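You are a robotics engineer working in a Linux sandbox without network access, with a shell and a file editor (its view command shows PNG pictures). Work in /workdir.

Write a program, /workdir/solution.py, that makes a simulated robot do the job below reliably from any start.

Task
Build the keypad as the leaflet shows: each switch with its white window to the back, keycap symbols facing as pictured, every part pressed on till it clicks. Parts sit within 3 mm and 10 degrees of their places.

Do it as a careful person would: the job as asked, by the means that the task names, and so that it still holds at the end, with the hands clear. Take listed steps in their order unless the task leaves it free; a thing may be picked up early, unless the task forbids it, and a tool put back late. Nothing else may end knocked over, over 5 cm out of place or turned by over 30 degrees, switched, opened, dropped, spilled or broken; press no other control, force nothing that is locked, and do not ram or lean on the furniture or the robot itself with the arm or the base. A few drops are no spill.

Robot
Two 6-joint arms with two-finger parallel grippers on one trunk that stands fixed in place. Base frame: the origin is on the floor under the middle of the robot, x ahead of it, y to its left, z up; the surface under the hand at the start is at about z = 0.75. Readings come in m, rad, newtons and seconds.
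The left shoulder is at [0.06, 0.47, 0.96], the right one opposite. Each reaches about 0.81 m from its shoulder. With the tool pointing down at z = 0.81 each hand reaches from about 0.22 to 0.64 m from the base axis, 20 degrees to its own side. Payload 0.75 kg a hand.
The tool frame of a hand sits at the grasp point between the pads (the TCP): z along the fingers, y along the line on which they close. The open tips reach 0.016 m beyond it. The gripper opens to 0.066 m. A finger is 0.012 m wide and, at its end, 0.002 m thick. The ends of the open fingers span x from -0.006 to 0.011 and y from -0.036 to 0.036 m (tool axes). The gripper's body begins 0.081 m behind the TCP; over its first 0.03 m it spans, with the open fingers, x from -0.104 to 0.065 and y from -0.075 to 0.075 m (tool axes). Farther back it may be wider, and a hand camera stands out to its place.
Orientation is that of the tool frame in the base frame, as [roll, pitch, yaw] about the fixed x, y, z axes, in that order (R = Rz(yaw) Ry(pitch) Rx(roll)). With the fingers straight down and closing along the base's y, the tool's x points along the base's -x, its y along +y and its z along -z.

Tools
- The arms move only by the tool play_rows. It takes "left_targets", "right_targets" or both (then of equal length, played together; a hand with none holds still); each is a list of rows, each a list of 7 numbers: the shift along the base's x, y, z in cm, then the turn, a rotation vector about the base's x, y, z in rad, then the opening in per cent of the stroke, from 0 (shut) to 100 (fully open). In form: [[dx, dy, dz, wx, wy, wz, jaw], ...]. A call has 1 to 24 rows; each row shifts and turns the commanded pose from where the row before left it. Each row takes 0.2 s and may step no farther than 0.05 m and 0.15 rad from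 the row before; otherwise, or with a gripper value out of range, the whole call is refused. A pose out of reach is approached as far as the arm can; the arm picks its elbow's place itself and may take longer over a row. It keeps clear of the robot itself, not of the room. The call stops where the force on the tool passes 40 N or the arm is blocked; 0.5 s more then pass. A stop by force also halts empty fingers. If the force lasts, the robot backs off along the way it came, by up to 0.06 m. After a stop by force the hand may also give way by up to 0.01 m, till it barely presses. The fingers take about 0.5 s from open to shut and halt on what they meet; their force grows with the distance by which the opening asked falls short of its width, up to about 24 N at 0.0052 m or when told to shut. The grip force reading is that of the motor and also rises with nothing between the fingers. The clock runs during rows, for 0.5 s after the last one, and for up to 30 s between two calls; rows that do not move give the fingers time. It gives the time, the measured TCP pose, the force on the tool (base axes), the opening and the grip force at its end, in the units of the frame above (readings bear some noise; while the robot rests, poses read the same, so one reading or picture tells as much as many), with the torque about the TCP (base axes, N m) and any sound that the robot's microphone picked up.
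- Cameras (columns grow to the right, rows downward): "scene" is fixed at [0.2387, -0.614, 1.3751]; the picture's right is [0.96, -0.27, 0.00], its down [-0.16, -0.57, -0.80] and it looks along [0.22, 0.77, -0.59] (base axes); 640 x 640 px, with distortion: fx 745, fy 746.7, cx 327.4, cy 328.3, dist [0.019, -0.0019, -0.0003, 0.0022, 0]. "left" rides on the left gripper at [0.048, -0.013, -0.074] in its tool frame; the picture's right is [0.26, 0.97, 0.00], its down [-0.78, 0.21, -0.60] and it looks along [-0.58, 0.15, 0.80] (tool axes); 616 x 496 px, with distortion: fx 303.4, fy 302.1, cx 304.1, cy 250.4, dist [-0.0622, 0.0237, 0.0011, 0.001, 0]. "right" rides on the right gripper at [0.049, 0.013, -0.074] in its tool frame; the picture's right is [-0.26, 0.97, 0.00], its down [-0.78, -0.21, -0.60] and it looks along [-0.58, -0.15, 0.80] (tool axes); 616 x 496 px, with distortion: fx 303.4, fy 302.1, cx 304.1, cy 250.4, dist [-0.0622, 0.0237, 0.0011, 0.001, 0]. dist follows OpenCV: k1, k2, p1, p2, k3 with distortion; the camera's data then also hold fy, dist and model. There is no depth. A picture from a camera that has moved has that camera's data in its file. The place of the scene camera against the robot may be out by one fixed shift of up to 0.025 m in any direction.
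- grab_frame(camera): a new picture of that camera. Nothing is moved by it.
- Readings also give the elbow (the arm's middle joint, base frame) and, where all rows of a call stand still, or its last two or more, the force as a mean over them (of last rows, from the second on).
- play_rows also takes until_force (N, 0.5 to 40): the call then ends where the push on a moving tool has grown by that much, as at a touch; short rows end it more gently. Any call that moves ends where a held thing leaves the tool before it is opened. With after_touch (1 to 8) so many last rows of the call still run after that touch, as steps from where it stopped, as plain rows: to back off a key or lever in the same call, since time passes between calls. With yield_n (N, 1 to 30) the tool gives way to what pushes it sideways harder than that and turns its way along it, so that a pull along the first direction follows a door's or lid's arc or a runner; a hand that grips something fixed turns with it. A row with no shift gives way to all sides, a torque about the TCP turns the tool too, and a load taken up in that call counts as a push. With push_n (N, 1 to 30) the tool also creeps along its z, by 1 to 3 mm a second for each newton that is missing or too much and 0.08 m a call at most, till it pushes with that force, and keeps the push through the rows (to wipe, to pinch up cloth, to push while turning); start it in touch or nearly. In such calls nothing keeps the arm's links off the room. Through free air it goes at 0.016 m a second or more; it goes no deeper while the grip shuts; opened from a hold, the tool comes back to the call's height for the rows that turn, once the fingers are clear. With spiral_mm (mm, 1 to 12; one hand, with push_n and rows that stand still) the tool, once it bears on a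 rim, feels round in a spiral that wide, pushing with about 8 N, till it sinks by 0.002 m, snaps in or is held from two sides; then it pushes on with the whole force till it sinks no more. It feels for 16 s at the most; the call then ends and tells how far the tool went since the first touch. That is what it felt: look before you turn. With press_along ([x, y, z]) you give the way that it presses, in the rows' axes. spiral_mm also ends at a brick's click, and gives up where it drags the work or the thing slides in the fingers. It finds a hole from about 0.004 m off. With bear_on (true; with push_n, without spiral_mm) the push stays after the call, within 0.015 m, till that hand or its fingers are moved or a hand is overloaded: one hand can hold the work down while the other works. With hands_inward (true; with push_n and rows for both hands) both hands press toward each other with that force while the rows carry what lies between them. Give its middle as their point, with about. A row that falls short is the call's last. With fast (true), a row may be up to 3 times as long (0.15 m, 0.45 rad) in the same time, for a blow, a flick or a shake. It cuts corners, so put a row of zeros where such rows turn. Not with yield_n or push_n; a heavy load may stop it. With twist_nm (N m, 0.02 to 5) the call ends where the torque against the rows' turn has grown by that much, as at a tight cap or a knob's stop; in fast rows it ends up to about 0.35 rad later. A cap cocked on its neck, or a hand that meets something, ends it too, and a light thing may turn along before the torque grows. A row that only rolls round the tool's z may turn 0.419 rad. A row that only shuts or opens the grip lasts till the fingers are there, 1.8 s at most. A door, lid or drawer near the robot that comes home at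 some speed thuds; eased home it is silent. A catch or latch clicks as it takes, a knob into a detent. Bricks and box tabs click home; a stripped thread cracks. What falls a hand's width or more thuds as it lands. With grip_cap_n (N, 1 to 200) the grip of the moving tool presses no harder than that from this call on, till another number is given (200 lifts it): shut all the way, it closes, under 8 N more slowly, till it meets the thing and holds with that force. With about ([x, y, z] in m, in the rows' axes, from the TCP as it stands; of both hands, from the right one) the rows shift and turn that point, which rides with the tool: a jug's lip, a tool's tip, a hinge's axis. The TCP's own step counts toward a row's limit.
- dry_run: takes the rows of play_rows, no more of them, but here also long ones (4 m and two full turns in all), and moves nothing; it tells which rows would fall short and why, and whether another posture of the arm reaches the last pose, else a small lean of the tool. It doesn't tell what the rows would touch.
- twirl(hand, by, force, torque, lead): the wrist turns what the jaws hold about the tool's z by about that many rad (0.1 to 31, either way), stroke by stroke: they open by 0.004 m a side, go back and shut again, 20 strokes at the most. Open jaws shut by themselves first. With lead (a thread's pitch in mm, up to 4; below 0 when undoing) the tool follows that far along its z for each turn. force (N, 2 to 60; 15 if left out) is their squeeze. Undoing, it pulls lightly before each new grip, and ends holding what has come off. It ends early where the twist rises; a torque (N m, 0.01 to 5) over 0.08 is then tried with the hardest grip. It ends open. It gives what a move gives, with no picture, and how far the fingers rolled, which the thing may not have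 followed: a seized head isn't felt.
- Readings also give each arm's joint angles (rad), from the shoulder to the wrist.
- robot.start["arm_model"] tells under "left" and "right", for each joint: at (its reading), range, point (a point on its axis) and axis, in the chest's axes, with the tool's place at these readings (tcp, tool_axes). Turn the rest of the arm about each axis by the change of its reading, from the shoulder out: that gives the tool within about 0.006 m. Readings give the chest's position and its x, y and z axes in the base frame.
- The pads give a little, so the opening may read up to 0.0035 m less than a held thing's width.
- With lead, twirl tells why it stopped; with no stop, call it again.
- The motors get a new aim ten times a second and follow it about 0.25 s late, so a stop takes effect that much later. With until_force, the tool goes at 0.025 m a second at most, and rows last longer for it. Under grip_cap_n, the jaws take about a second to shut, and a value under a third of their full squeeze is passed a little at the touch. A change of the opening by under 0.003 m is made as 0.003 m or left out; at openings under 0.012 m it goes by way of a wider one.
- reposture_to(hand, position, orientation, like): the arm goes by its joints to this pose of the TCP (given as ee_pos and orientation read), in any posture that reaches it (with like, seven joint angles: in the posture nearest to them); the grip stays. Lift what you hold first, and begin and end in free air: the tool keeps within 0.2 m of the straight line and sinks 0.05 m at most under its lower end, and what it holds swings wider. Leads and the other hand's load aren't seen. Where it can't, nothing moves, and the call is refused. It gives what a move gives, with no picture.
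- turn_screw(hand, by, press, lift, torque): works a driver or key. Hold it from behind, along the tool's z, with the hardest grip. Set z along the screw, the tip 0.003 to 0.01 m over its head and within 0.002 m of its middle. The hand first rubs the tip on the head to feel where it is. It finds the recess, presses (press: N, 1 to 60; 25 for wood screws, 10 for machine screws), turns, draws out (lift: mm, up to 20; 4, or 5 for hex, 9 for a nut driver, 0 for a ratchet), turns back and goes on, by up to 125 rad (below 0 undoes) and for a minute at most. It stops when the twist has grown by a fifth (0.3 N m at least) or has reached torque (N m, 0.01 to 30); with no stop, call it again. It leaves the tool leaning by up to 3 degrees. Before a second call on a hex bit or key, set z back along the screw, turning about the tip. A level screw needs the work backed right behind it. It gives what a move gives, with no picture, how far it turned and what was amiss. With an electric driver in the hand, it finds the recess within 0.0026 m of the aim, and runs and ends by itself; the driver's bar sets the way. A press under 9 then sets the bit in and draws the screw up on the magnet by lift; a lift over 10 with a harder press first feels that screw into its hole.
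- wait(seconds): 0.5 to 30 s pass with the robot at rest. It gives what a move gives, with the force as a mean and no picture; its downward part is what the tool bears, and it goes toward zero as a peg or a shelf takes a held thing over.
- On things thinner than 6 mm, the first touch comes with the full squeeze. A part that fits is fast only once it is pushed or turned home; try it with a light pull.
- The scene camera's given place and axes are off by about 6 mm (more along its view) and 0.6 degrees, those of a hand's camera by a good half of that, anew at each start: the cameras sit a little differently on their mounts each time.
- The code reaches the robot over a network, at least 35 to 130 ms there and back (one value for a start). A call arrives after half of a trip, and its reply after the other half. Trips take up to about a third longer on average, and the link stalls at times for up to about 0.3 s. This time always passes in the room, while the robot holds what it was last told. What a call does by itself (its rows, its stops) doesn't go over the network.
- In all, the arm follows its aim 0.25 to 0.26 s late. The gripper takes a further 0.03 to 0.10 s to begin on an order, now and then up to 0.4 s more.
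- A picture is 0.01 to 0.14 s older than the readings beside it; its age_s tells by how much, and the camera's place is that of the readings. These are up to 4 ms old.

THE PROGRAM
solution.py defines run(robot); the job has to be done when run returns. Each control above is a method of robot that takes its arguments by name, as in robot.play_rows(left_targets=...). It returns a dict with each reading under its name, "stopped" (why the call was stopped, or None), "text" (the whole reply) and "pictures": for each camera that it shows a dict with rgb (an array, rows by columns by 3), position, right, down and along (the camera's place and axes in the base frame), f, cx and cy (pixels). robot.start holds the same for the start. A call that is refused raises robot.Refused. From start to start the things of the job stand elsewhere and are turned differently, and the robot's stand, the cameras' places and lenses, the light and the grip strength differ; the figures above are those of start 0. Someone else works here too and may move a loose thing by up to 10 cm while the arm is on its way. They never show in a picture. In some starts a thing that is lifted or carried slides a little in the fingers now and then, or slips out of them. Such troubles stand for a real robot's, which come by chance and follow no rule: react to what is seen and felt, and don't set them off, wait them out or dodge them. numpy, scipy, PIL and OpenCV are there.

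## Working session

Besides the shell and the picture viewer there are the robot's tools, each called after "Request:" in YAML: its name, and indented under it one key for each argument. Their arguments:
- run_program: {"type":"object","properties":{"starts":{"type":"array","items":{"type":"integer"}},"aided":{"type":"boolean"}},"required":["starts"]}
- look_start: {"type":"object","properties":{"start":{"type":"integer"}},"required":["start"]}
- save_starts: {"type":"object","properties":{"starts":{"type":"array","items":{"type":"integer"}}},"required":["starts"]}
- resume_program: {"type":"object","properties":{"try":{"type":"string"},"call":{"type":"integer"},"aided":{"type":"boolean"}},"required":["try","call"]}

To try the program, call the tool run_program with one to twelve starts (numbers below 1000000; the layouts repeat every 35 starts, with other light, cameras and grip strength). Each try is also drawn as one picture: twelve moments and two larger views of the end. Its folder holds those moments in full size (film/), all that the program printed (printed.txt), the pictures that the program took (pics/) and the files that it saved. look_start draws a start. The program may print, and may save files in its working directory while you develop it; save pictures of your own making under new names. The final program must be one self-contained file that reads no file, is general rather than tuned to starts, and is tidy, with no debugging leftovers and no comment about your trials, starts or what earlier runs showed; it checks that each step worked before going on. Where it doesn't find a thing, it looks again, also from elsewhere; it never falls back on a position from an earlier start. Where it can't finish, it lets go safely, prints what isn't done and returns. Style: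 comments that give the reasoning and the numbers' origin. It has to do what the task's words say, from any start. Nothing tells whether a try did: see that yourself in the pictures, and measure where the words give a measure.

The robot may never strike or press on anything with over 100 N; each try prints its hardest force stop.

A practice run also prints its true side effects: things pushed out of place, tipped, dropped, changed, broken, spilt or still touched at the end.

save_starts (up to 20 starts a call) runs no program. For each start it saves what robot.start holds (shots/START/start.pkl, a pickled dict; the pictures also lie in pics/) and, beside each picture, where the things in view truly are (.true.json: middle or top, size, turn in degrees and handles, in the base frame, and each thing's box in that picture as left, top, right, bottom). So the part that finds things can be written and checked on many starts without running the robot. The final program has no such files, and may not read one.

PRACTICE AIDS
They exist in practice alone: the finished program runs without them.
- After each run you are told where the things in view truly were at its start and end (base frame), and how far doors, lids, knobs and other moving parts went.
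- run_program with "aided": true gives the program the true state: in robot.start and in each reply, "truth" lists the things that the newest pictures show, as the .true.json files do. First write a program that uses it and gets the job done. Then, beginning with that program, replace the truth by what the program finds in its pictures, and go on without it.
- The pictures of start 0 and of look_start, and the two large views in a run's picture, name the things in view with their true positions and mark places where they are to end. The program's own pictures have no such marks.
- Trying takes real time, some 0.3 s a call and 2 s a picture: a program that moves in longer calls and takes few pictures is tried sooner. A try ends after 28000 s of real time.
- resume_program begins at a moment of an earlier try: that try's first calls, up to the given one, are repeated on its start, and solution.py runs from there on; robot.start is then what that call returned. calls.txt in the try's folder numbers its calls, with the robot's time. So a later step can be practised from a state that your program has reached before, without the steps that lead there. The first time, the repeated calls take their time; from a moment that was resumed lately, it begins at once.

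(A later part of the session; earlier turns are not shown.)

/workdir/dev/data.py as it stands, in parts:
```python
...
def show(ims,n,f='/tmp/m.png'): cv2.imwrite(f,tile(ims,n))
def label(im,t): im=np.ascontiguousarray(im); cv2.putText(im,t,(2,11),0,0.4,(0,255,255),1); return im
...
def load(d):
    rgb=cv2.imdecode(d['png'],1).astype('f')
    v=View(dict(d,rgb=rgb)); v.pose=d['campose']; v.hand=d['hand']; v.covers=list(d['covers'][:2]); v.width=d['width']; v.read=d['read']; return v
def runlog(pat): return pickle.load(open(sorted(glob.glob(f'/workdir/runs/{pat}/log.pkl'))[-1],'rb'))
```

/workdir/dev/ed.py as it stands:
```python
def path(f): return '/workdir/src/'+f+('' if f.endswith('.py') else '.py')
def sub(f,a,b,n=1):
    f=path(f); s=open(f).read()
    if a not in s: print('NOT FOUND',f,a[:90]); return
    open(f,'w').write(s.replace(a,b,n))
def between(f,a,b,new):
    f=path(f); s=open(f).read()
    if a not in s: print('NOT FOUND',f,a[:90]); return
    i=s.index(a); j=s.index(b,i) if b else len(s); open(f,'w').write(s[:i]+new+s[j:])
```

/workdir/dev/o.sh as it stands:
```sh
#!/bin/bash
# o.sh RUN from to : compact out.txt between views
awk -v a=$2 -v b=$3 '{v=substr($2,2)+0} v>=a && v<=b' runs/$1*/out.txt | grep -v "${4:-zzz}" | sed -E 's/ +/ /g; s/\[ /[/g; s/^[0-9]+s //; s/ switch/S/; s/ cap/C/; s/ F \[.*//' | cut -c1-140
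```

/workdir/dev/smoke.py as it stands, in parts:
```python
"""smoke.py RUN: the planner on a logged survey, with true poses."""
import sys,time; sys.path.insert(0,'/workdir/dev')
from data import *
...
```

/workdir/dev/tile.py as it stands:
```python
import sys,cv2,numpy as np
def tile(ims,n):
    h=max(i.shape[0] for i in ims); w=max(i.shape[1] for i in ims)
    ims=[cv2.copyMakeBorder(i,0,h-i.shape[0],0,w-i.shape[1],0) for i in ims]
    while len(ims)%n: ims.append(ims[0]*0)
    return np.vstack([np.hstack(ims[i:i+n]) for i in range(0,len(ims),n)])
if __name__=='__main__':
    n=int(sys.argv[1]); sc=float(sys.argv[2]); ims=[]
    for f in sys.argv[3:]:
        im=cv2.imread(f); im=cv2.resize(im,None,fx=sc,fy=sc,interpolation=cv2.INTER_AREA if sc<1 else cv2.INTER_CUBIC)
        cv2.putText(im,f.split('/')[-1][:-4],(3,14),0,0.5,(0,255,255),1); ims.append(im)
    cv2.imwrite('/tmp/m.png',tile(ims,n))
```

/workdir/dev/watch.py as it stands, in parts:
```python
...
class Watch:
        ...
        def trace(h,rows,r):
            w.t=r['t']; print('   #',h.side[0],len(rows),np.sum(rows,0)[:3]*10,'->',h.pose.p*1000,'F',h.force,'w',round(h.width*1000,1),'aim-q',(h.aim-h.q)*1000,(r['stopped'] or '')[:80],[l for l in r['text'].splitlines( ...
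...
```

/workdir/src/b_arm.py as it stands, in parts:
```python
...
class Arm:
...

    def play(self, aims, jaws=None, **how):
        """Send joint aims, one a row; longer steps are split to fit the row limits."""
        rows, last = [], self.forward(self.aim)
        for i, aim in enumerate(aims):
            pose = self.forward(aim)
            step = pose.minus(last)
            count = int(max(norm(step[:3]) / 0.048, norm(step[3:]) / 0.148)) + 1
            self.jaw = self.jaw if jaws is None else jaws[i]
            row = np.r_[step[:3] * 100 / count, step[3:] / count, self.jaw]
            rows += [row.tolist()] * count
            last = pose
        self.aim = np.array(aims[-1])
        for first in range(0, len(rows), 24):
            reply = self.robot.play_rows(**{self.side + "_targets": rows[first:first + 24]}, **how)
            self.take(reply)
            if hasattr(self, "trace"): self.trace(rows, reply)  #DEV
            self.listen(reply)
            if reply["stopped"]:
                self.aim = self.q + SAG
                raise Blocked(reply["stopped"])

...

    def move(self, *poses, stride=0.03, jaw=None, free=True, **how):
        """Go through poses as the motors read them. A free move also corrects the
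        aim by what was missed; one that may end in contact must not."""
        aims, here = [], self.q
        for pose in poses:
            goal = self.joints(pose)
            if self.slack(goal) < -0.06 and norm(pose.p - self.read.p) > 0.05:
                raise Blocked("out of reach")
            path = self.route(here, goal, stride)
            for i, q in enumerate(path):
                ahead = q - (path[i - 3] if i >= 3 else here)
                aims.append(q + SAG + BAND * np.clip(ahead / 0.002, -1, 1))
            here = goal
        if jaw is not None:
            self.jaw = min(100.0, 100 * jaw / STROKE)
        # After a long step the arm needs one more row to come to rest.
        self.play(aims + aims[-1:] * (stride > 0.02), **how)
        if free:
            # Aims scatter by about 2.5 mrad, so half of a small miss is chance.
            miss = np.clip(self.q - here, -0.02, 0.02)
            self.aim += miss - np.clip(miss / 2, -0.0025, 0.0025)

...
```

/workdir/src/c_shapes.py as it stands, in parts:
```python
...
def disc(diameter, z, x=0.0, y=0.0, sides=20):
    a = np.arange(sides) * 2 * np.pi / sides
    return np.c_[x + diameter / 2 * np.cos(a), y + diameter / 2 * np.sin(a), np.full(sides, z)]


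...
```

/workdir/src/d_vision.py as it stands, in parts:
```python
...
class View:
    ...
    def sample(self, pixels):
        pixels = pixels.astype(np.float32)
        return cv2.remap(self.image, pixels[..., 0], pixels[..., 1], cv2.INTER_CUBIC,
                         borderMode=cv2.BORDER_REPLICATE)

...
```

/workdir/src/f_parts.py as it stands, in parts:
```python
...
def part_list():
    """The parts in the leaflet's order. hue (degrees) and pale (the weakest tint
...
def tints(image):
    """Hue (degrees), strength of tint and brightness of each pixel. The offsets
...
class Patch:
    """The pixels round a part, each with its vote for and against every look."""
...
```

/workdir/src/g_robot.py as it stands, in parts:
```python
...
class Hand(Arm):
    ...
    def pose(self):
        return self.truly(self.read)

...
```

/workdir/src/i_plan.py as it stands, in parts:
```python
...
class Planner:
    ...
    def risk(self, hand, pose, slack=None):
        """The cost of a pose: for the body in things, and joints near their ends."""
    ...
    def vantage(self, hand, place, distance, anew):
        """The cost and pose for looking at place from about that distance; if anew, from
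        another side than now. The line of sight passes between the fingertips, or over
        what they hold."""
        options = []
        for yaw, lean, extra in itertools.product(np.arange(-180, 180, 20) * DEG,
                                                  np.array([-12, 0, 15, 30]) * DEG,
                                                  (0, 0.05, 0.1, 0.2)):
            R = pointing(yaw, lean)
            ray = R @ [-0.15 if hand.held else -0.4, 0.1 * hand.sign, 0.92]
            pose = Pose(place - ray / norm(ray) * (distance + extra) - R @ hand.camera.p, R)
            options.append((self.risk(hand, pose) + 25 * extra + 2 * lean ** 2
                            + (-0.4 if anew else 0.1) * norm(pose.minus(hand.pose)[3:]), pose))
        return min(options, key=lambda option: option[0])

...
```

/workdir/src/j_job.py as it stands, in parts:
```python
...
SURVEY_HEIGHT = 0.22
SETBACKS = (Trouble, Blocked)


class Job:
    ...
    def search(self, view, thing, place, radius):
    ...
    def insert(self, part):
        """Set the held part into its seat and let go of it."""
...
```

```bash
cd /workdir && cat > /tmp/e.py <<'EOF'
import sys; sys.path.insert(0,'/workdir/dev')
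from ed import *
sub('b_arm','def play(self, aims, jaws=None, **how):','def play(self, aims):')
sub('b_arm','''        for i, aim in enumerate(aims):
''','''        for aim in aims:
''')
sub('b_arm','''            self.jaw = self.jaw if jaws is None else jaws[i]
''','')
sub('b_arm','rows[first:first + 24]}, **how)','rows[first:first + 24]})')
sub('b_arm','free=True, **how):','free=True):')
sub('b_arm','(stride > 0.02), **how)','(stride > 0.02))')
sub('j_job','''SETBACKS = (Trouble, Blocked)
''','''# A fit to a useless picture may also break down in its numerics.
SETBACKS = (Trouble, Blocked, np.linalg.LinAlgError, cv2.error)
''')
EOF
sed -i '/^sub(.b_arm/,$d' /dev/null; cat > /tmp/e0.py <<'EOF'
import sys; sys.path.insert(0,'/workdir/dev')
from ed import *
sub('i_plan','''            options.append((self.risk(hand, pose) + 25 * extra + 2 * lean ** 2
''','''            # The open fingers, with 3 cm to spare, stay clear of what stands round the table.
            beside = self.table.at(self.table.around, pose.p + disc(130, 0, sides=8) * MM).max()
            options.append((self.risk(hand, pose) + max(TABLE + beside - pose.p[2], 0) / 0.005
                            + 25 * extra + 2 * lean ** 2
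''')
EOF
python /tmp/e0.py; python /tmp/e.py; python dev/smoke.py 027_start47 2>&1 | tail -5; cat solution.py
```

```text
case 0.9 left y-54/l-0 [300.  80. 750.] y-75/l-0 True 
blue switch 0.1 left y-82/l-0 [310.  50. 750.] y-60/l-0 True [array([472.7, 326.1, 762. ])]
green cap 8.5 left y-180/l-35 [350. 210. 750.] y60/l50 False [array([491.2, 148.1, 762. ])]
knob 0.2 left y120/l-15 [310.  50. 750.] y-60/l-15 False [array([570.9, 147.4, 762. ])]
ok 2.7s
import sys; sys.path.insert(0,'/workdir/dev'); from watch import run
sed: couldn't edit /dev/null: not a regular file
```

Request:
run_program:
  starts: [107,116,118,119,120,122]
  aided: true

```text
start 107: the program ran to its end; ended at 524 s after 371 calls; force stops 0; side effects: none; picture: runs/037_start107/film.png
truly, at the start (base frame, m): keypad case middle [0.386, 0.039, 0.767], turned -29.0 degrees; blue key switch middle [0.442, 0.139, 0.759], turned -34.0 degrees; orange key switch middle [0.563, 0.086, 0.759], turned -84.0 degrees; purple key switch middle [0.309, 0.12, 0.759], turned 135.0 degrees; yellow keycap middle [0.531, -0.108, 0.755], turned -158.0 degrees; green keycap middle [0.461, 0.192, 0.764], turned 49.0 degrees; red keycap middle [0.426, -0.102, 0.764], turned 68.0 degrees; volume knob middle [0.488, 0.066, 0.758], turned 27.0 degrees; keycap rack middle [0.404, -0.106, 0.755], turned -67.0 degrees; switch rack middle [0.467, 0.243, 0.755], turned -58.0 degrees; fuse middle [0.457, -0.303, 0.77], turned -90.0 degrees; fuse cap middle [0.457, -0.355, 0.78], turned -90.0 degrees; preamp valve middle [0.527, -0.303, 0.789], turned -90.0 degrees; preamp valve middle [0.527, -0.355, 0.789], turned -90.0 degrees; pilot lamp lens middle [0.457, -0.407, 0.778], turned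 -90.0 degrees; power valve middle [0.599, -0.303, 0.8], turned -90.0 degrees
truly, at the end (base frame, m): keypad case middle [0.346, 0.186, 0.767], turned 105.0 degrees; purple key switch middle [0.346, 0.186, 0.773], turned 105.0 degrees; yellow keycap middle [0.356, 0.149, 0.784], turned 105.0 degrees; green keycap middle [0.351, 0.167, 0.784], turned 105.0 degrees; red keycap middle [0.346, 0.186, 0.784], turned 105.0 degrees; volume knob middle [0.337, 0.22, 0.782], turned -166.0 degrees; yellow power lead middle [0.283, 0.497, 0.752]; pilot lamp lens middle [0.457, -0.407, 0.778], turned -90.0 degrees; fuse cap middle [0.457, -0.355, 0.78], turned -90.0 degrees; preamp valve middle [0.527, -0.407, 0.789], turned -90.0 degrees; amplifier chassis middle [0.517, -0.64, 0.815], turned -90.0 degrees; preamp valve middle [0.527, -0.355, 0.789], turned -90.0 degrees; fuse middle [0.457, -0.303, 0.77], turned -90.0 degrees; valve rack middle [0.527, -0.355, 0.76], turned -90.0 degrees; preamp valve middle [0.527, -0.303, 0.789], turned -90.0 degrees; power valve middle [0.599, -0.407, 0.8], turned -90.0 degrees
The keypad is built.

start 116: the program ran to its end; ended at 762 s after 495 calls; force stops 0; side effects: none; picture: runs/037_start116/film.png
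truly, at the start (base frame, m): keypad case middle [0.379, 0.077, 0.767], turned -112.0 degrees; blue key switch middle [0.45, 0.281, 0.759], turned -142.0 degrees; orange key switch middle [0.498, 0.168, 0.759], turned -173.0 degrees; purple key switch middle [0.281, 0.081, 0.759], turned -7.0 degrees; yellow keycap middle [0.27, -0.104, 0.755], turned 26.0 degrees; green keycap middle [0.397, 0.293, 0.764], turned 5.0 degrees; red keycap middle [0.348, -0.134, 0.762], turned 40.0 degrees; volume knob middle [0.357, -0.064, 0.767], turned 178.0 degrees; keycap rack middle [0.395, -0.084, 0.755], turned -96.0 degrees; switch rack middle [0.333, 0.276, 0.755], turned -65.0 degrees; fuse middle [0.407, -0.253, 0.77], turned -90.0 degrees; preamp valve middle [0.477, -0.253, 0.789], turned -90.0 degrees; fuse cap middle [0.407, -0.305, 0.78], turned -90.0 degrees; preamp valve middle [0.477, -0.305, 0.789], turned -90.0 degrees; power valve middle [0.549, -0.253, 0.8], turned -90.0 degrees; valve rack middle [0.477, -0.305, 0.76], turned -90.0 degrees
truly, at the end (base frame, m): keypad case middle [0.377, 0.081, 0.767], turned -113.0 degrees; blue key switch middle [0.392, 0.116, 0.773], turned -113.0 degrees; orange key switch middle [0.385, 0.098, 0.773], turned -113.0 degrees; purple key switch middle [0.377, 0.081, 0.773], turned -114.0 degrees; yellow keycap middle [0.392, 0.116, 0.784], turned -114.0 degrees; green keycap middle [0.385, 0.098, 0.784], turned -114.0 degrees; red keycap middle [0.377, 0.081, 0.784], turned -113.0 degrees; volume knob middle [0.363, 0.048, 0.782], turned -67.0 degrees; pilot lamp lens middle [0.407, -0.357, 0.778], turned -90.0 degrees; amplifier chassis middle [0.467, -0.59, 0.815], turned -90.0 degrees; preamp valve middle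 [0.477, -0.357, 0.789], turned -90.0 degrees; fuse cap middle [0.407, -0.305, 0.78], turned -90.0 degrees; switch rack middle [0.333, 0.276, 0.755], turned -65.0 degrees; preamp valve middle [0.477, -0.305, 0.789], turned -90.0 degrees; pedalboard middle [0.47, 0.72, 0.797], turned -90.0 degrees; power valve middle [0.549, -0.357, 0.8], turned -90.0 degrees
Setback: the purple switch is no longer there
Setback: the yellow cap is no longer there
Setback: a finger lands on something beside the yellow cap
Setback: the yellow cap is no longer there
The keypad is built.

start 118: the program ran to its end; ended at 645 s after 452 calls; force stops 0; side effects: none; picture: runs/037_start118/film.png
truly, at the start (base frame, m): keypad case middle [0.341, 0.094, 0.767], turned 175.0 degrees; blue key switch middle [0.483, -0.021, 0.759], turned -136.0 degrees; orange key switch middle [0.556, 0.152, 0.759], turned 138.0 degrees; purple key switch middle [0.446, 0.002, 0.759], turned 153.0 degrees; yellow keycap middle [0.361, -0.18, 0.755], turned 163.0 degrees; green keycap middle [0.354, -0.08, 0.755], turned 3.0 degrees; red keycap middle [0.548, -0.07, 0.755], turned 14.0 degrees; volume knob middle [0.28, -0.071, 0.758], turned 41.0 degrees; keycap rack middle [0.449, -0.12, 0.755], turned -90.0 degrees; switch rack middle [0.449, 0.2, 0.755], turned -90.0 degrees; preamp valve middle [0.527, -0.303, 0.789], turned -90.0 degrees; fuse cap middle [0.457, -0.355, 0.78], turned -90.0 degrees; preamp valve middle [0.527, -0.355, 0.789], turned -90.0 degrees; power valve middle [0.599, -0.303, 0.8], turned -90.0 degrees; pilot lamp lens middle [0.457, -0.407, 0.778], turned -90.0 degrees; valve rack middle [0.527, -0.355, 0.76], turned -90.0 degrees
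truly, at the end (base frame, m): keypad case middle [0.338, 0.105, 0.767], turned 175.0 degrees; purple key switch middle [0.338, 0.105, 0.773], turned 175.0 degrees; yellow keycap middle [0.376, 0.102, 0.784], turned 174.0 degrees; green keycap middle [0.357, 0.103, 0.784], turned 175.0 degrees; red keycap middle [0.338, 0.105, 0.784], turned 176.0 degrees; volume knob middle [0.302, 0.108, 0.782], turned -71.0 degrees; pilot lamp lens middle [0.457, -0.407, 0.778], turned -90.0 degrees; fuse cap middle [0.457, -0.355, 0.78], turned -90.0 degrees; preamp valve middle [0.527, -0.407, 0.789], turned -90.0 degrees; amplifier chassis middle [0.517, -0.64, 0.815], turned -90.0 degrees; pedalboard middle [0.52, 0.67, 0.797], turned -90.0 degrees; preamp valve middle [0.527, -0.355, 0.789], turned -90.0 degrees; fuse middle [0.457, -0.303, 0.77], turned -90.0 degrees; valve rack middle [0.527, -0.355, 0.76], turned -90.0 degrees; preamp valve middle [0.527, -0.303, 0.789], turned -90.0 degrees; power valve middle [0.599, -0.407, 0.8], turned -90.0 degrees
The keypad is built.

start 119: the program ran to its end; ended at 568 s after 459 calls; force stops 0; side effects: none; picture: runs/037_start119/film.png
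truly, at the start (base frame, m): keypad case middle [0.386, 0.155, 0.767], turned 128.0 degrees; blue key switch middle [0.3, 0.222, 0.759], turned -85.0 degrees; orange key switch middle [0.504, 0.05, 0.759], turned 14.0 degrees; purple key switch middle [0.477, 0.193, 0.759], turned -73.0 degrees; yellow keycap middle [0.369, 0.061, 0.755], turned -60.0 degrees; green keycap middle [0.476, 0.13, 0.755], turned -56.0 degrees; red keycap middle [0.49, 0.004, 0.764], turned -56.0 degrees; volume knob middle [0.321, -0.006, 0.758], turned 3.0 degrees; switch rack middle [0.449, 0.3, 0.755], turned -90.0 degrees; fuse middle [0.457, -0.203, 0.77], turned -90.0 degrees; keycap rack middle [0.487, -0.043, 0.755], turned -94.0 degrees; fuse cap middle [0.457, -0.255, 0.78], turned -90.0 degrees; preamp valve middle [0.527, -0.203, 0.789], turned -90.0 degrees; leaflet middle [0.68, 0.174, 0.883], turned -89.0 degrees; preamp valve middle [0.527, -0.255, 0.789], turned -90.0 degrees; pilot lamp lens middle [0.457, -0.307, 0.778], turned -90.0 degrees
truly, at the end (base frame, m): keypad case middle [0.274, 0.105, 0.767], turned 93.0 degrees; purple key switch middle [0.274, 0.105, 0.773], turned 93.0 degrees; yellow keycap middle [0.275, 0.067, 0.784], turned 94.0 degrees; green keycap middle [0.274, 0.086, 0.784], turned 93.0 degrees; red keycap middle [0.274, 0.105, 0.784], turned 93.0 degrees; volume knob middle [0.272, 0.141, 0.782], turned -27.0 degrees; amplifier chassis middle [0.517, -0.54, 0.815], turned -90.0 degrees; pilot lamp lens middle [0.457, -0.307, 0.778], turned -90.0 degrees; switch rack middle [0.449, 0.3, 0.755], turned -90.0 degrees; preamp valve middle [0.527, -0.307, 0.789], turned -90.0 degrees; fuse cap middle [0.457, -0.255, 0.78], turned -90.0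 degrees; preamp valve middle [0.527, -0.255, 0.789], turned -90.0 degrees; pedalboard middle [0.52, 0.77, 0.797], turned -90.0 degrees; power valve middle [0.599, -0.307, 0.8], turned -90.0 degrees; fuse middle [0.457, -0.203, 0.77], turned -90.0 degrees; valve rack middle [0.527, -0.255, 0.76], turned -90.0 degrees
Setback: the blue switch is no longer there
Setback: a finger lands on something beside the orange switch
The keypad is built.

start 120: the program ran to its end; ended at 464 s after 341 calls; force stops 0; side effects: none; picture: runs/037_start120/film.png
truly, at the start (base frame, m): keypad case middle [0.544, 0.14, 0.767], turned 156.0 degrees; blue key switch middle [0.423, 0.143, 0.759], turned -171.0 degrees; orange key switch middle [0.377, 0.198, 0.759], turned 4.0 degrees; purple key switch middle [0.516, 0.394, 0.759], turned -151.0 degrees; yellow keycap middle [0.384, 0.025, 0.755], turned -153.0 degrees; green keycap middle [0.317, -0.011, 0.755], turned -36.0 degrees; red keycap middle [0.293, -0.081, 0.755], turned -74.0 degrees; volume knob middle [0.581, 0.268, 0.767], turned -88.0 degrees; switch rack middle [0.531, 0.28, 0.755], turned -93.0 degrees; keycap rack middle [0.499, -0.07, 0.755], turned -90.0 degrees; red patch lead middle [0.435, 0.547, 0.754]; yellow power lead middle [0.333, 0.547, 0.752]; leaflet middle [0.737, 0.208, 0.883], turned -89.0 degrees; preamp valve middle [0.577, -0.253, 0.789], turned -90.0 degrees; jack plug middle [0.465, 0.639, 0.757], turned 0.0 degrees; jack plug middle [0.405, 0.639, 0.757], turned 0.0 degrees
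truly, at the end (base frame, m): keypad case middle [0.328, 0.142, 0.767], turned 107.0 degrees; purple key switch middle [0.328, 0.142, 0.773], turned 107.0 degrees; yellow keycap middle [0.339, 0.106, 0.784], turned 107.0 degrees; green keycap middle [0.333, 0.124, 0.784], turned 107.0 degrees; red keycap middle [0.328, 0.142, 0.784], turned 107.0 degrees; volume knob middle [0.317, 0.177, 0.782], turned -103.0 degrees; yellow power lead middle [0.333, 0.547, 0.752]; red patch lead middle [0.435, 0.547, 0.754]; pilot lamp lens middle [0.507, -0.357, 0.778], turned -90.0 degrees; amplifier chassis middle [0.567, -0.59, 0.815], turned -90.0 degrees; fuse cap middle [0.507, -0.305, 0.78], turned -90.0 degrees; preamp valve middle [0.577, -0.357, 0.789], turned -90.0 degrees; fuse middle [0.507, -0.253, 0.77], turned -90.0 degrees; pedalboard middle [0.57, 0.72, 0.797], turned -90.0 degrees; preamp valve middle [0.577, -0.305, 0.789], turned -90.0 degrees; switch rack middle [0.531, 0.28, 0.755], turned -93.0 degrees
The keypad is built.

start 122: the program ran to its end; ended at 748 s after 490 calls; force stops 0; side effects: none; picture: runs/037_start122/film.png
truly, at the start (base frame, m): keypad case middle [0.368, -0.029, 0.767], turned -43.0 degrees; blue key switch middle [0.277, 0.085, 0.759], turned 98.0 degrees; orange key switch middle [0.351, 0.197, 0.759], turned -114.0 degrees; purple key switch middle [0.496, 0.265, 0.759], turned 9.0 degrees; yellow keycap middle [0.548, -0.183, 0.755], turned -92.0 degrees; green keycap middle [0.561, -0.038, 0.755], turned 4.0 degrees; red keycap middle [0.562, -0.11, 0.755], turned 175.0 degrees; volume knob middle [0.416, -0.195, 0.767], turned 128.0 degrees; keycap rack middle [0.397, -0.179, 0.755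], turned -101.0 degrees; fuse middle [0.457, -0.353, 0.77], turned -90.0 degrees; switch rack middle [0.449, 0.15, 0.755], turned -90.0 degrees; preamp valve middle [0.527, -0.353, 0.789], turned -90.0 degrees; fuse cap middle [0.457, -0.405, 0.78], turned -90.0 degrees; preamp valve middle [0.527, -0.405, 0.789], turned -90.0 degrees; power valve middle [0.599, -0.353, 0.8], turned -90.0 degrees; pilot lamp lens middle [0.457, -0.457, 0.778], turned -90.0 degrees
truly, at the end (base frame, m): keypad case middle [0.256, -0.101, 0.767], turned -90.0 degrees; blue key switch middle [0.256, -0.063, 0.773], turned -90.0 degrees; orange key switch middle [0.256, -0.082, 0.773], turned -90.0 degrees; purple key switch middle [0.256, -0.101, 0.773], turned -90.0 degrees; yellow keycap middle [0.256, -0.063, 0.784], turned -90.0 degrees; green keycap middle [0.256, -0.082, 0.784], turned -90.0 degrees; red keycap middle [0.256, -0.101, 0.784], turned -90.0 degrees; volume knob middle [0.256, -0.137, 0.782], turned -180.0 degrees; pilot lamp lens middle [0.457, -0.457, 0.778], turned -90.0 degrees; fuse cap middle [0.457, -0.405, 0.78], turned -90.0 degrees; preamp valve middle [0.527, -0.457, 0.789], turned -90.0 degrees; fuse middle [0.457, -0.353, 0.77], turned -90.0 degrees; preamp valve middle [0.527, -0.405, 0.789], turned -90.0 degrees; pedalboard middle [0.52, 0.62, 0.797], turned -90.0 degrees; preamp valve middle [0.527, -0.353, 0.789], turned -90.0 degrees; valve rack middle [0.527, -0.405, 0.76], turned -90.0 degrees
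Setback: the purple switch does not go in
Setback: the fingers do not get to the purple switch
The keypad is built.
```

```bash
cd /workdir && cat > dev/kb.sh <<'EOF'
#!/bin/bash
# kb.sh BATCH : the knob's insertion in short
for r in runs/$1_*; do echo "== ${r#runs/}"; awk '/SEATED red cap/{f=1} f' $r/out.txt | grep -E "gauge|rim|SNAP|SEATED knob|SETBACK" | sed -E 's/ +/ /g; s/\[ /[/g; s/^[0-9]+s //; s/(gauge \[[^]]*\]) \[[^]]*\]/\1/; s/ y-?[0-9]+ T.*//; s/press ([0-9]+).*SNAP/SNAP\1/' | tail -n +2 | head -${2:-14} | tr '\n' ';'; echo; done
EOF
bash dev/kb.sh 037; for r in 116 119 122; do echo == $r; grep -B4 SETBACK runs/037_start$r/out.txt | grep -v "spot case\|track case" | sed -E 's/ +/ /g; s/\[ /[/g; s/^[0-9]+s //; s/ switch/S/; s/ cap/C/; s/ F \[.*//' | cut -c1-120 ; done
```

```text
== 037_start107
v90 gauge [0.6 -1.5 29.2] TRUE [0.9 -0.9 31. ];v91 gauge [-0.2 3.9 19.4] TRUE [0.1 4.4 21. ];v91 rim 1.32;v92 gauge [-0.4 -0.5 27.1] TRUE [-1.1 -0.5 27. ];v93 gauge [-0. -0.1 18.2] TRUE [0.1 0.3 19. ];v93 SNAP18;v94 SEATED knob TRUE [-0.8 -0.1 10. ];
== 037_start116
v117 gauge [0.2 1.8 26. ] TRUE [0. 1. 26.];v118 gauge [-0.3 4.3 21. ] TRUE [0.3 3.2 21. ];v118 rim -0.27;v119 gauge [-0.5 2.3 26.8] TRUE [-0.3 1.9 27. ];v120 gauge [0.1 -2.4 20.8] TRUE [-0.4 -3.5 21. ];v121 gauge [-5. -1.4 28.5] TRUE [-5.2 -2.1 28. ];v122 gauge [-1.6 -0.3 25.2] TRUE [-1.5 -0.7 25. ];v123 gauge [-0.6 5.7 20.6] TRUE [-0.5 5.1 21. ];v123 rim 0.06;v124 gauge [0.2 0.5 25.6] TRUE [0.4 0. 26. ];v125 gauge [-0.3 -2.1 20.7] TRUE [-0.7 -2.5 21. ];v126 gauge [-1.2 -0.5 28.8] TRUE [-1.1 -1.6 29. ];v127 gauge [0.5 5.6 20.6] TRUE [0.8 4.5 21. ];v127 rim 0.07;
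== 037_start118
v96 gauge [1. 0.1 25.6] TRUE [1. 0.6 25. ];v97 gauge [-1. 5.4 20.7] TRUE [-1.4 6.4 21. ];v97 rim 0.02;v98 gauge [-0. 1.2 26.9] TRUE [-0. 1.5 27. ];v99 gauge [0.2 -0.2 18.5] TRUE [0.1 0.5 19. ];v99 SNAP14;v100 SEATED knob TRUE [0.1 0.1 10. ];
== 037_start119
v90 gauge [-1.7 -1. 30.2] TRUE [-2.1 -2.2 30. ];v91 gauge [0.2 5.5 20.7] TRUE [0.2 4.7 21. ];v91 rim -0.04;v92 gauge [-1.4 0.5 25.7] TRUE [-3. -0.2 26. ];v93 gauge [-0. 0.5 18.9] TRUE [0. -0.3 19. ];v93 SNAP18;v94 SEATED knob TRUE [0.1 0.1 10. ];
== 037_start120
v78 gauge [-1.1 -2.1 31.9] TRUE [-0.2 -2. 32. ];v79 gauge [-0.3 5. 19.1] TRUE [0.8 5. 21. ];v79 rim 1.64;v80 gauge [1.5 -0.9 25.6] TRUE [1.1 -1.3 25. ];v81 gauge [-0.6 -0. 16. ] TRUE [-0.6 -0.4 17. ];v82 SNAP14;v83 SEATED knob TRUE [0.7 0.3 10. ];
== 037_start122
v112 gauge [-1.9 0.2 29.8] TRUE [0. 1.4 31. ];v113 gauge [2.5 4.5 21.6] TRUE [2.1 5.3 21. ];v113 rim -0.88;v114 gauge [-0.3 2.1 25.5] TRUE [1. 2.4 27. ];v115 gauge [0.8 0.2 18.7] TRUE [2. 0.3 20. ];v115 SNAP18;v116 SEATED knob TRUE [0. 0. 10.];
== 116
v34 spot purpleS 1.13 [279.4 79.9 763.6] y78 T150 ERR [-1.6 -1.1 4.6] y85 T0
v35 spot purpleS 1.77 [283.7 79.7 760.2] y-11 T0 ERR [2.7 -1.3 1.2] y-4 T0
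v36 lost purpleS 0.0
v36 track purpleS 0.0 none
v36 SETBACK the purpleS is no longer there
--
v55 spot yellowC -0.8 [268.1 -109.5 761.8] y-12 T108 ERR [-1.9 -5.5 6.8] y-38 T0
v55 ferry yellowC 1.6 left y-65/l15 -> [300. 160. 750.] y-60/l15
v56 lost yellowC 0.01
v56 track yellowC 0.77 [264. -100.7 758.7] y29 T49 ERR [-6. 3.3 3.7] y3 T0
v56 SETBACK the yellowC is no longer there
--
v70 spot yellowC 1.41 [269.2 -101. 756.9] y29 T0 ERR [-0.8 3. 1.9] y3 T0
v70 ferry yellowC 0.7 right y29/l27 -> [300. 160. 750.] y60/l35
v71 track yellowC 1.52 [267.3 -100.2 756.4] y29 T1 ERR [-2.7 3.8 1.4] y3 T0
v72 track yellowC 1.58 [267.2 -100.3 756.6] y29 T1 ERR [-2.8 3.7 1.6] y3 T0
v72 SETBACK a finger lands on something beside the yellowC
--
v75 spot yellowC 1.64 [269.4 -103.9 756. ] y26 T1 ERR [-0.6 0.1 1. ] y-0 T0
v75 ferry yellowC 2.4 left y131/l-15 -> [290. 150. 750.] y-60/l-15
v76 lost yellowC -1.91
v76 track yellowC -1.4 [272.2 -106.2 759.9] y113 T103 ERR [2.2 -2.2 4.9] y87 T0
v76 SETBACK the yellowC is no longer there
== 119
v15 level left [-0.5 -1. 0. ] 1.43
v16 spot blueS 1.68 [300.3 222.3 760. ] y-86 T0 ERR [0.3 0.3 1. ] y-1 T0
v17 lost blueS 0.0
v17 track blueS 0.0 none
v17 SETBACK the blueS is no longer there
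--
v32 spot orangeS 1.66 [503.1 50.1 760.3] y13 T0 ERR [-0.9 0.1 1.3] y-1 T0
v32 ferry orangeS 0.2 left y103/l-15 -> [360. 180. 750.] y-30/l-15
v33 track orangeS 1.73 [502.8 52.6 759.8] y13 T0 ERR [-1.2 2.6 0.8] y-1 T0
v34 track orangeS 1.76 [502.6 52.5 759.1] y13 T0 ERR [-1.4 2.5 0.1] y-1 T0
v34 SETBACK a finger lands on something beside the orangeS
== 122
v55 landed [0. 0.1 -0.1] [-4.7 -7.6 1.3]
v56 in hand purpleS 1.38 [-0.4 0.5 -1.1] [8.1 0.2]
v56 gauge [-0.3 0.3 5.2] [-3.3 -0.7 0.3] TRUE [-0.1 0. 6. ] y0 T4
v56 SETBACK the purpleS does not go in
--
v58 spot purpleS 1.49 [366. -37.1 777.5] y-46 T1 ERR [-0. -5.1 3.5] y-2 T0
v58 ferry purpleS 5.0 right y44/l-0 -> [290. -120. 750.] y60/l-0
v59 track purpleS 1.5 [367.9 -35.9 774.2] y-46 T1 ERR [1.9 -3.9 0.2] y-2 T0
v60 track purpleS 1.55 [368.4 -34.3 773.3] y-47 T1 ERR [2.4 -2.3 -0.7] y-3 T0
v60 SETBACK the fingers do not get to the purpleS
```

```bash
cd /workdir && cat > dev/tr.sh <<'EOF'
#!/bin/bash
# tr.sh RUN from to : trace between two views
awk -v a=$2 -v b=$3 '/^[0-9]+s v/{v=substr($2,2)+0} v>=a && v<=b' runs/$1*/trace.txt | grep -v "track case\|spot case${4:+\\|$4}" | sed -E 's/ +/ /g; s/\[ /[/g; s/^[0-9]+s //; s/ switch/S/; s/ cap/C/; s/ aim-q \[[^]]*\]//' | cut -c1-${5:-125}
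EOF
bash dev/o.sh 037_start116 119 134 "track case\|in hand" | cut -c1-100; echo; bash dev/tr.sh 037_start116 72 72 | head -6;  bash dev/tr.sh 037_start119 34 34 | head -6; echo; bash dev/o.sh 037_start122 47 66 "track case" | cut -c1-110
```

```text
v119 gauge [-0.5 2.3 26.8] [0.3 -0.3 -0.1] TRUE [-0.3 1.9 27. ] y44 T3
v119 landed [-0.2 0.8 1.2] [-2.1 2.2 2.5]
v119 landed [0.5 -1.3 0.1] [-2.9 3.4 3.1]
v119 landed [-1.2 1.4 -0.1] [3.2 -5. 3.4]
v119 landed [-2.5 0.7 -0. ] [-1.5 3.5 1.2]
v119 landed [1. -1.5 0. ] [-6. 7.7 3. ]
v120 gauge [0.1 -2.4 20.8] [-0.5 -1.8 0.1] TRUE [-0.4 -3.5 21. ] y44 T4
v121 gauge [-5. -1.4 28.5] [-0.1 0.1 -0.1] TRUE [-5.2 -2.1 28. ] y44 T2
v122 gauge [-1.6 -0.3 25.2] [-0.4 0.5 -0.1] TRUE [-1.5 -0.7 25. ] y44 T2
v123 gauge [-0.6 5.7 20.6] [1.4 0.1 0.3] TRUE [-0.5 5.1 21. ] y44 T2
v123 rim 0.06
v124 gauge [0.2 0.5 25.6] [0.1 0. -0.1] TRUE [0.4 0. 26. ] y44 T2
v124 landed [0.1 -0.4 0.8] [-3.3 4.6 2.1]
v124 landed [-1.3 0.3 0.1] [-4.8 6.6 3.2]
v124 landed [1.2 0.1 0.3] [-0.7 0.2 2.1]
v124 landed [-1.9 1. -0. ] [-0.1 0.2 1.1]
v124 landed [0.7 -1.1 -0. ] [-0.1 -0.9 2.9]
v125 gauge [-0.3 -2.1 20.7] [-0.4 -0.6 0.2] TRUE [-0.7 -2.5 21. ] y44 T2
v126 gauge [-1.2 -0.5 28.8] [-0. 0.5 0.3] TRUE [-1.1 -1.6 29. ] y44 T1
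v127 gauge [0.5 5.6 20.6] [1.5 -0.1 -0.1] TRUE [0.8 4.5 21. ] y44 T2
v127 rim 0.07
v128 gauge [-0.8 -2.4 26.8] [-0.2 0.4 0.1] TRUE [-0.7 -2.5 27. ] y44 T2
v128 landed [1.6 1.7 1.6] [1. -2.3 2.9]
v128 landed [-0.8 -0.6 -1.2] [-1.4 2.1 2.5]
v128 landed [-0.1 -0.3 -1.5] [-2.4 3.8 2.6]
v128 landed [0.6 -0.6 -1.1] [1.4 -2.7 4.7]
v128 landed [0.6 -0.7 -1.2] [0.7 -2.7 1.9]
v129 gauge [0.9 0.5 19.5] [-0.1 2.1 1.1] TRUE [0.8 0.4 20. ] y47 T1
v129 press 14 [-3.4 3. 16.7] [364.7 47.5 780. ] SNAP
v130 inspect knob 1.19 [-0.3 -0.2 0.1] [1.1 0.6 0.3] TRUE [-0.2 0. 10. ] y46 T0
v130 SEATED knob TRUE [-0.2 0. 10. ] y46 T0
v130 MB 457

v72 track yellowC 1.58 [267.2 -100.3 756.6] y29 T1 ERR [-2.8 3.7 1.6] y3 T0
 # r 6 [9.6 7. -10.6] -> [262.4 -103.6 777.9] F [-2. -7.4 6.4] w 32.9 
v72 SETBACK a finger lands on something beside the yellowC
 # r 1 [-3.4 2.9 19.8] -> [261.7 -100.9 790.3] F [2.2 3.6 -5.7] w 32.9 
 # r 2 [0. 0. 0.] -> [261.1 -100.4 790.8] F [1.6 6.4 -4.5] w 42.1 
 # r 6 [-4.8 -1.2 46.2] -> [254.9 -103.5 833.4] F [0.6 -0.6 -5.7] w 42.1 
v34 track orangeS 1.76 [502.6 52.5 759.1] y13 T0 ERR [-1.4 2.5 0.1] y-1 T0
 # l 4 [0.5 -6.9 -13.2] -> [505.1 48.4 766.2] F [-1.6 1.5 3.6] w 30.0 
v34 SETBACK a finger lands on something beside the orangeS
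 # l 1 [1.2 1. 4.8] -> [504.1 49.4 765.9] F [0.9 -1.5 -0.5] w 30.0 
 # l 2 [0. 0. 0.] -> [504.5 49.2 764.9] F [4.7 -5. -0.1] w 39.1 
 # l 6 [0.4 2.4 47.5] -> [499.7 53.7 798.1] F [0.7 0.4 -4.9] w 39.1 

v47 track purpleS 1.76 [283.1 -100.2 759.4] y31 T1 ERR [3.1 -2.2 0.4] y-1 T0
v47 floor -0.18 [-4.3 -6.3 15.7]
v47 gripped purpleS 14.0 [0.7 -0.6 0.2]
v48 in hand purpleS 1.55 [-1.2 -0. -0.5] [5. 0.8]
v48 gauge [1.1 -2. 49.7] [-5.5 0.7 0.6] TRUE [-0.1 -2.8 52. ] y0 T6
v49 in hand purpleS 1.31 [-0.8 0.3 -0.9] [3.3 0.7]
v49 gauge [1.3 0.8 12.9] [2. -0.4 -0.1] TRUE [0.7 0.7 14. ] y0 T1
v49 landed [0.4 -0.4 -1.4] [-1. -0.7 6.4]
v50 in hand purpleS 1.44 [-0.3 0.3 -1.7] [5. 1.9]
v50 gauge [-0.1 -0.9 5.3] [-0.1 1.1 -0.3] TRUE [-0.1 -1.4 6. ] y0 T1
v51 in hand purpleS 1.38 [-0.3 0.4 -1.8] [5.5 1.7]
v51 gauge [-0.1 -1.3 10.7] [-1.2 -0.1 0. ] TRUE [-0.1 -2.8 11. ] y0 T2
v51 landed [-0.3 -0.4 -0.8] [-5.1 -6.7 3.2]
v51 landed [0.6 0.3 -1.4] [-5.7 -9.7 2.9]
v52 in hand purpleS 1.36 [0. 0.4 -2.1] [4.5 3.5]
v52 gauge [0.1 0.2 4.9] [0.3 1.4 0.4] TRUE [-0.1 0. 5. ] y0 T2
v53 in hand purpleS 1.14 [-0.4 0.5 -1.7] [4.7 1.4]
v53 gauge [-1.4 -0.2 9.9] [-0.3 -2.3 -0.1] TRUE [-1.5 0. 11. ] y-1 T3
v53 landed [-0.7 1.7 3. ] [-5.8 -8.8 1.7]
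v53 landed [0. 1.1 1.1] [-1.7 -2.8 1.7]
v53 landed [0.5 0.3 1.3] [-5.9 -8.2 2. ]
v53 landed [-0.6 0.6 1.4] [-2.4 -4. 2.2]
v53 landed [-0.5 1.2 1.4] [-1.5 0. 1.1]
v54 in hand purpleS 1.21 [-0.3 0.5 -1.1] [6.7 1.1]
v54 gauge [-1. 2.2 6.6] [-1.4 -3.1 -0.4] TRUE [-1.4 1.4 7. ] y-1 T5
v55 in hand purpleS 1.34 [-0.3 0.3 -1.2] [7.9 0.5]
v55 gauge [-0.2 3.7 14. ] [-1.7 -0.8 -0.1] TRUE [-0.7 3.5 14. ] y-1 T3
v55 landed [0.3 -0.3 1.5] [-3.3 -5.7 3.2]
v55 landed [0.2 -0.7 -0.2] [-5.4 -8.3 0.7]
v55 landed [1.1 -1.2 -0.1] [-5.3 -8.5 1.8]
v55 landed [1. 1.7 -0. ] [2.9 2.9 4. ]
v55 landed [0. 0.1 -0.1] [-4.7 -7.6 1.3]
v56 in hand purpleS 1.38 [-0.4 0.5 -1.1] [8.1 0.2]
v56 gauge [-0.3 0.3 5.2] [-3.3 -0.7 0.3] TRUE [-0.1 0. 6. ] y0 T4
v56 SETBACK the purpleS does not go in
v57 spot case 0.63 [366.1 -39.7 773.2] y-46 T1 ERR [0.1 -7.7 1.2] y-2 T0
v58 spot purpleS 1.49 [366. -37.1 777.5] y-46 T1 ERR [-0. -5.1 3.5] y-2 T0
v58 ferry purpleS 5.0 right y44/l-0 -> [290. -120. 750.] y60/l-0
v59 track purpleS 1.5 [367.9 -35.9 774.2] y-46 T1 ERR [1.9 -3.9 0.2] y-2 T0
v60 track purpleS 1.55 [368.4 -34.3 773.3] y-47 T1 ERR [2.4 -2.3 -0.7] y-3 T0
v60 SETBACK the fingers do not get to the purpleS
v61 spot case 0.6 [368.4 -35.6 770.5] y-47 T1 ERR [1.4 -7.6 -1.5] y-1 T0
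v62 spot purpleS 1.5 [368.9 -33.7 773.8] y-47 T1 ERR [1.9 -5.7 -0.2] y-1 T0
v62 ferry purpleS 5.1 right y-47/l-0 -> [280. -120. 750.] y60/l-0
v63 track purpleS 1.61 [368.3 -33.5 773.1] y-47 T1 ERR [1.3 -5.5 -0.9] y-1 T0
v64 track purpleS 1.59 [368.4 -32. 774.6] y-47 T0 ERR [1.4 -4. 0.6] y-1 T0
v64 gripped purpleS 14.4 [0.2 0.3 0.7]
v64 set down purpleS [0.2 1.1 -0.2] [-1.1 -1.8 13.1] 0.69
v65 spot purpleS 1.71 [280. -121.2 760.2] y60 T1 ERR [2. -4.2 1.2] y-1 T0
v66 track purpleS 1.64 [280.5 -119.8 759.7] y59 T0 ERR [2.5 -2.8 0.7] y-2 T0
```

```bash
cd /workdir && cat > dev/stirs.py <<'EOF'
import re,glob,sys,collections
C=collections.defaultdict(collections.Counter); A=collections.defaultdict(collections.Counter)
for pat in sys.argv[1:]:
  for f in sorted(glob.glob(f'/workdir/runs/{pat}/out.txt')):
    n=0; att=0
    for l in open(f):
        if ' landed ' in l: n+=1
        m=re.search(r'in hand .*?(switch|cap|knob)',l)
        if m and n: C[m[1]][n-1]+=1; n=0; att+=1
        m=re.search(r'SEATED .*?(switch|cap|knob)',l)
        if m: A[m[1]][att]+=1; att=0
for k in C: print(k,'stirs',sorted(C[k].items()),'attempts',sorted(A[k].items()))
EOF
python dev/stirs.py '03*' '029*'; bash dev/tr.sh 037_start122 56 56 | tail -7;  bash dev/tr.sh 037_start119 33 34 | head -8; bash dev/tr.sh 037_start116 70 72 | head -12
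```

```text
switch stirs [(0, 73), (1, 40), (2, 6), (3, 4), (4, 15)] attempts [(1, 63), (2, 9), (3, 9), (4, 3), (5, 3)]
cap stirs [(0, 38), (1, 23), (2, 4), (3, 5), (4, 9)] attempts [(1, 73), (2, 3)]
knob stirs [(0, 23), (1, 13), (2, 1), (3, 1), (4, 6)] attempts [(1, 16), (2, 2), (3, 2), (5, 1), (10, 1)]
v56 gauge [-0.3 0.3 5.2] [-3.3 -0.7 0.3] TRUE [-0.1 0. 6. ] y0 T4 F [-4.7 -7.6 1.3]
 # r 3 [2.4 1.3 21.3] -> [367.8 -34.8 784.5] F [4.6 4.6 -3.3] w 2.8 
v56 SETBACK the purpleS does not go in
 # r 1 [-0.7 -0.7 -4.4] -> [367.6 -34.7 784.6] F [0.3 0.6 -1.3] w 2.8 
 # r 2 [0. 0. 0.] -> [367.3 -34.8 784.8] F [1.1 -0.1 -1. ] w 11.8 
 # r 6 [-0.6 0.3 48.4] -> [365.6 -36.5 824.8] F [-0.2 -0.1 -5. ] w 11.8 
 # r 6 [-25. 30.1 45.5] -> [344.7 -1.8 884.7] F [-2.2 -2.2 0.2] w 66.0 
v33 track orangeS 1.73 [502.8 52.6 759.8] y13 T0 ERR [-1.2 2.6 0.8] y-1 T0
 # l 3 [0.1 -2.8 -24.2] -> [502.4 56.2 777.8] F [-10.5 9. 3.6] w 42.0 
v34 track orangeS 1.76 [502.6 52.5 759.1] y13 T0 ERR [-1.4 2.5 0.1] y-1 T0
 # l 4 [0.5 -6.9 -13.2] -> [505.1 48.4 766.2] F [-1.6 1.5 3.6] w 30.0 
v34 SETBACK a finger lands on something beside the orangeS
 # l 1 [1.2 1. 4.8] -> [504.1 49.4 765.9] F [0.9 -1.5 -0.5] w 30.0 
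 # l 2 [0. 0. 0.] -> [504.5 49.2 764.9] F [4.7 -5. -0.1] w 39.1 
 # l 6 [0.4 2.4 47.5] -> [499.7 53.7 798.1] F [0.7 0.4 -4.9] w 39.1 
v70 spot yellowC 1.41 [269.2 -101. 756.9] y29 T0 ERR [-0.8 3. 1.9] y3 T0
v70 ferry yellowC 0.7 right y29/l27 -> [300. 160. 750.] y60/l35
 # r 7 [5.5 -8.8 -33.8] -> [255.6 -108.2 794.1] F [0.8 1.3 3. ] w 45.1 
v71 track yellowC 1.52 [267.3 -100.2 756.4] y29 T1 ERR [-2.7 3.8 1.4] y3 T0
 # r 3 [10. 6.8 -29.3] -> [255.5 -108.8 780.6] F [-3.2 -8.3 7.3] w 45.1 
v72 track yellowC 1.58 [267.2 -100.3 756.6] y29 T1 ERR [-2.8 3.7 1.6] y3 T0
 # r 6 [9.6 7. -10.6] -> [262.4 -103.6 777.9] F [-2. -7.4 6.4] w 32.9 
v72 SETBACK a finger lands on something beside the yellowC
 # r 1 [-3.4 2.9 19.8] -> [261.7 -100.9 790.3] F [2.2 3.6 -5.7] w 32.9 
 # r 2 [0. 0. 0.] -> [261.1 -100.4 790.8] F [1.6 6.4 -4.5] w 42.1 
 # r 6 [-4.8 -1.2 46.2] -> [254.9 -103.5 833.4] F [0.6 -0.6 -5.7] w 42.1 
 # r 22 [49. -400.3 158.4] -> [295.5 -498. 1000.8] F [-3.5 0.4 -4.3] w 42.1 
```

```bash
cd /workdir && cat > dev/mask.py <<'EOF'
"""mask.py RUN view... : picture, body mask and stats round the noted part"""
import sys; sys.path.insert(0,'/workdir/dev')
from data import *
from j_job import *
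L=runlog(sys.argv[1]); P={p.name:p for p in part_list()}; ims=[]
for i in map(int,sys.argv[2:]):
    d=L[i]; n=[n for n in d['notes'] if n[1]!='case'][0]; v=load(d); p=P[n[1]]
    c=np.array(d['truth'][n[1]]['centre']) if n[1] in d['truth'] else n[3].p
    pa=Patch(v,p,c); px=pa.origin+np.stack(np.meshgrid(*[np.arange(pa.size[0])]*2),-1); im=v.sample(px)
    h,t,b=tints(cv2.GaussianBlur(im,(0,0),1.5)); m=len(h)//2
    print(i,n[1],round(n[2],2),'centre hue/tint/bright',round(h[m,m+m//3]),round(t[m,m+m//3],2),round(b[m,m+m//3]),'border',[ (round(h[y,x]),round(float(t[y,x]),2),round(b[y,x])) for y,x in((3,3),(3,-3),(-3,3),(-3,-3))],'gains',d['gains']*100)
    a=(im[...,::-1]*200/np.percentile(im,95)).clip(0,255).astype('uint8'); bb=np.repeat((pa.body*255).astype('uint8')[...,None],3,2)
    ims+=[label(cv2.resize(a,(170,170)),f'v{i}'),cv2.resize(bb,(170,170))]
show(ims,8)
EOF
python dev/mask.py 037_start116 54 55 56 58 59 74 76 34
```

```text
54 yellow cap 1.19 centre hue/tint/bright 87 0.21 184 border [(55, 0.21, 30), (51, 0.11, 157), (49, 0.11, 109), (53, 0.11, 204)] gains [100.7 100.4  99.1]
55 yellow cap -0.8 centre hue/tint/bright 97 0.06 226 border [(53, 0.11, 185), (50, 0.09, 193), (52, 0.12, 156), (51, 0.13, 158)] gains [100.7 100.4  99.1]
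56 yellow cap 0.77 centre hue/tint/bright 57 0.16 123 border [(49, 0.12, 124), (51, 0.15, 117), (52, 0.13, 156), (52, 0.16, 83)] gains [100.7 100.4  99.1]
58 yellow cap 0.86 centre hue/tint/bright 51 0.15 115 border [(52, 0.13, 170), (51, 0.15, 114), (55, 0.14, 184), (51, 0.15, 127)] gains [100.7 100.4  99.1]
59 yellow cap -0.47 centre hue/tint/bright 95 0.11 225 border [(52, 0.11, 183), (66, 0.04, 231), (51, 0.15, 105), (50, 0.12, 123)] gains [100.7 100.4  99.1]
74 yellow cap -0.31 centre hue/tint/bright 95 0.12 224 border [(54, 0.11, 154), (51, 0.09, 165), (50, 0.13, 124), (50, 0.13, 126)] gains [100.7 100.4  99.1]
76 yellow cap -1.4 centre hue/tint/bright 78 0.03 190 border [(52, 0.11, 187), (48, 0.07, 217), (51, 0.14, 126), (50, 0.11, 143)] gains [100.7 100.4  99.1]
34 purple switch 1.13 centre hue/tint/bright -64 0.1 201 border [(54, 0.2, 16), (47, 0.1, 118), (49, 0.1, 73), (52, 0.1, 154)] gains [100.7 100.4  99.1]
```

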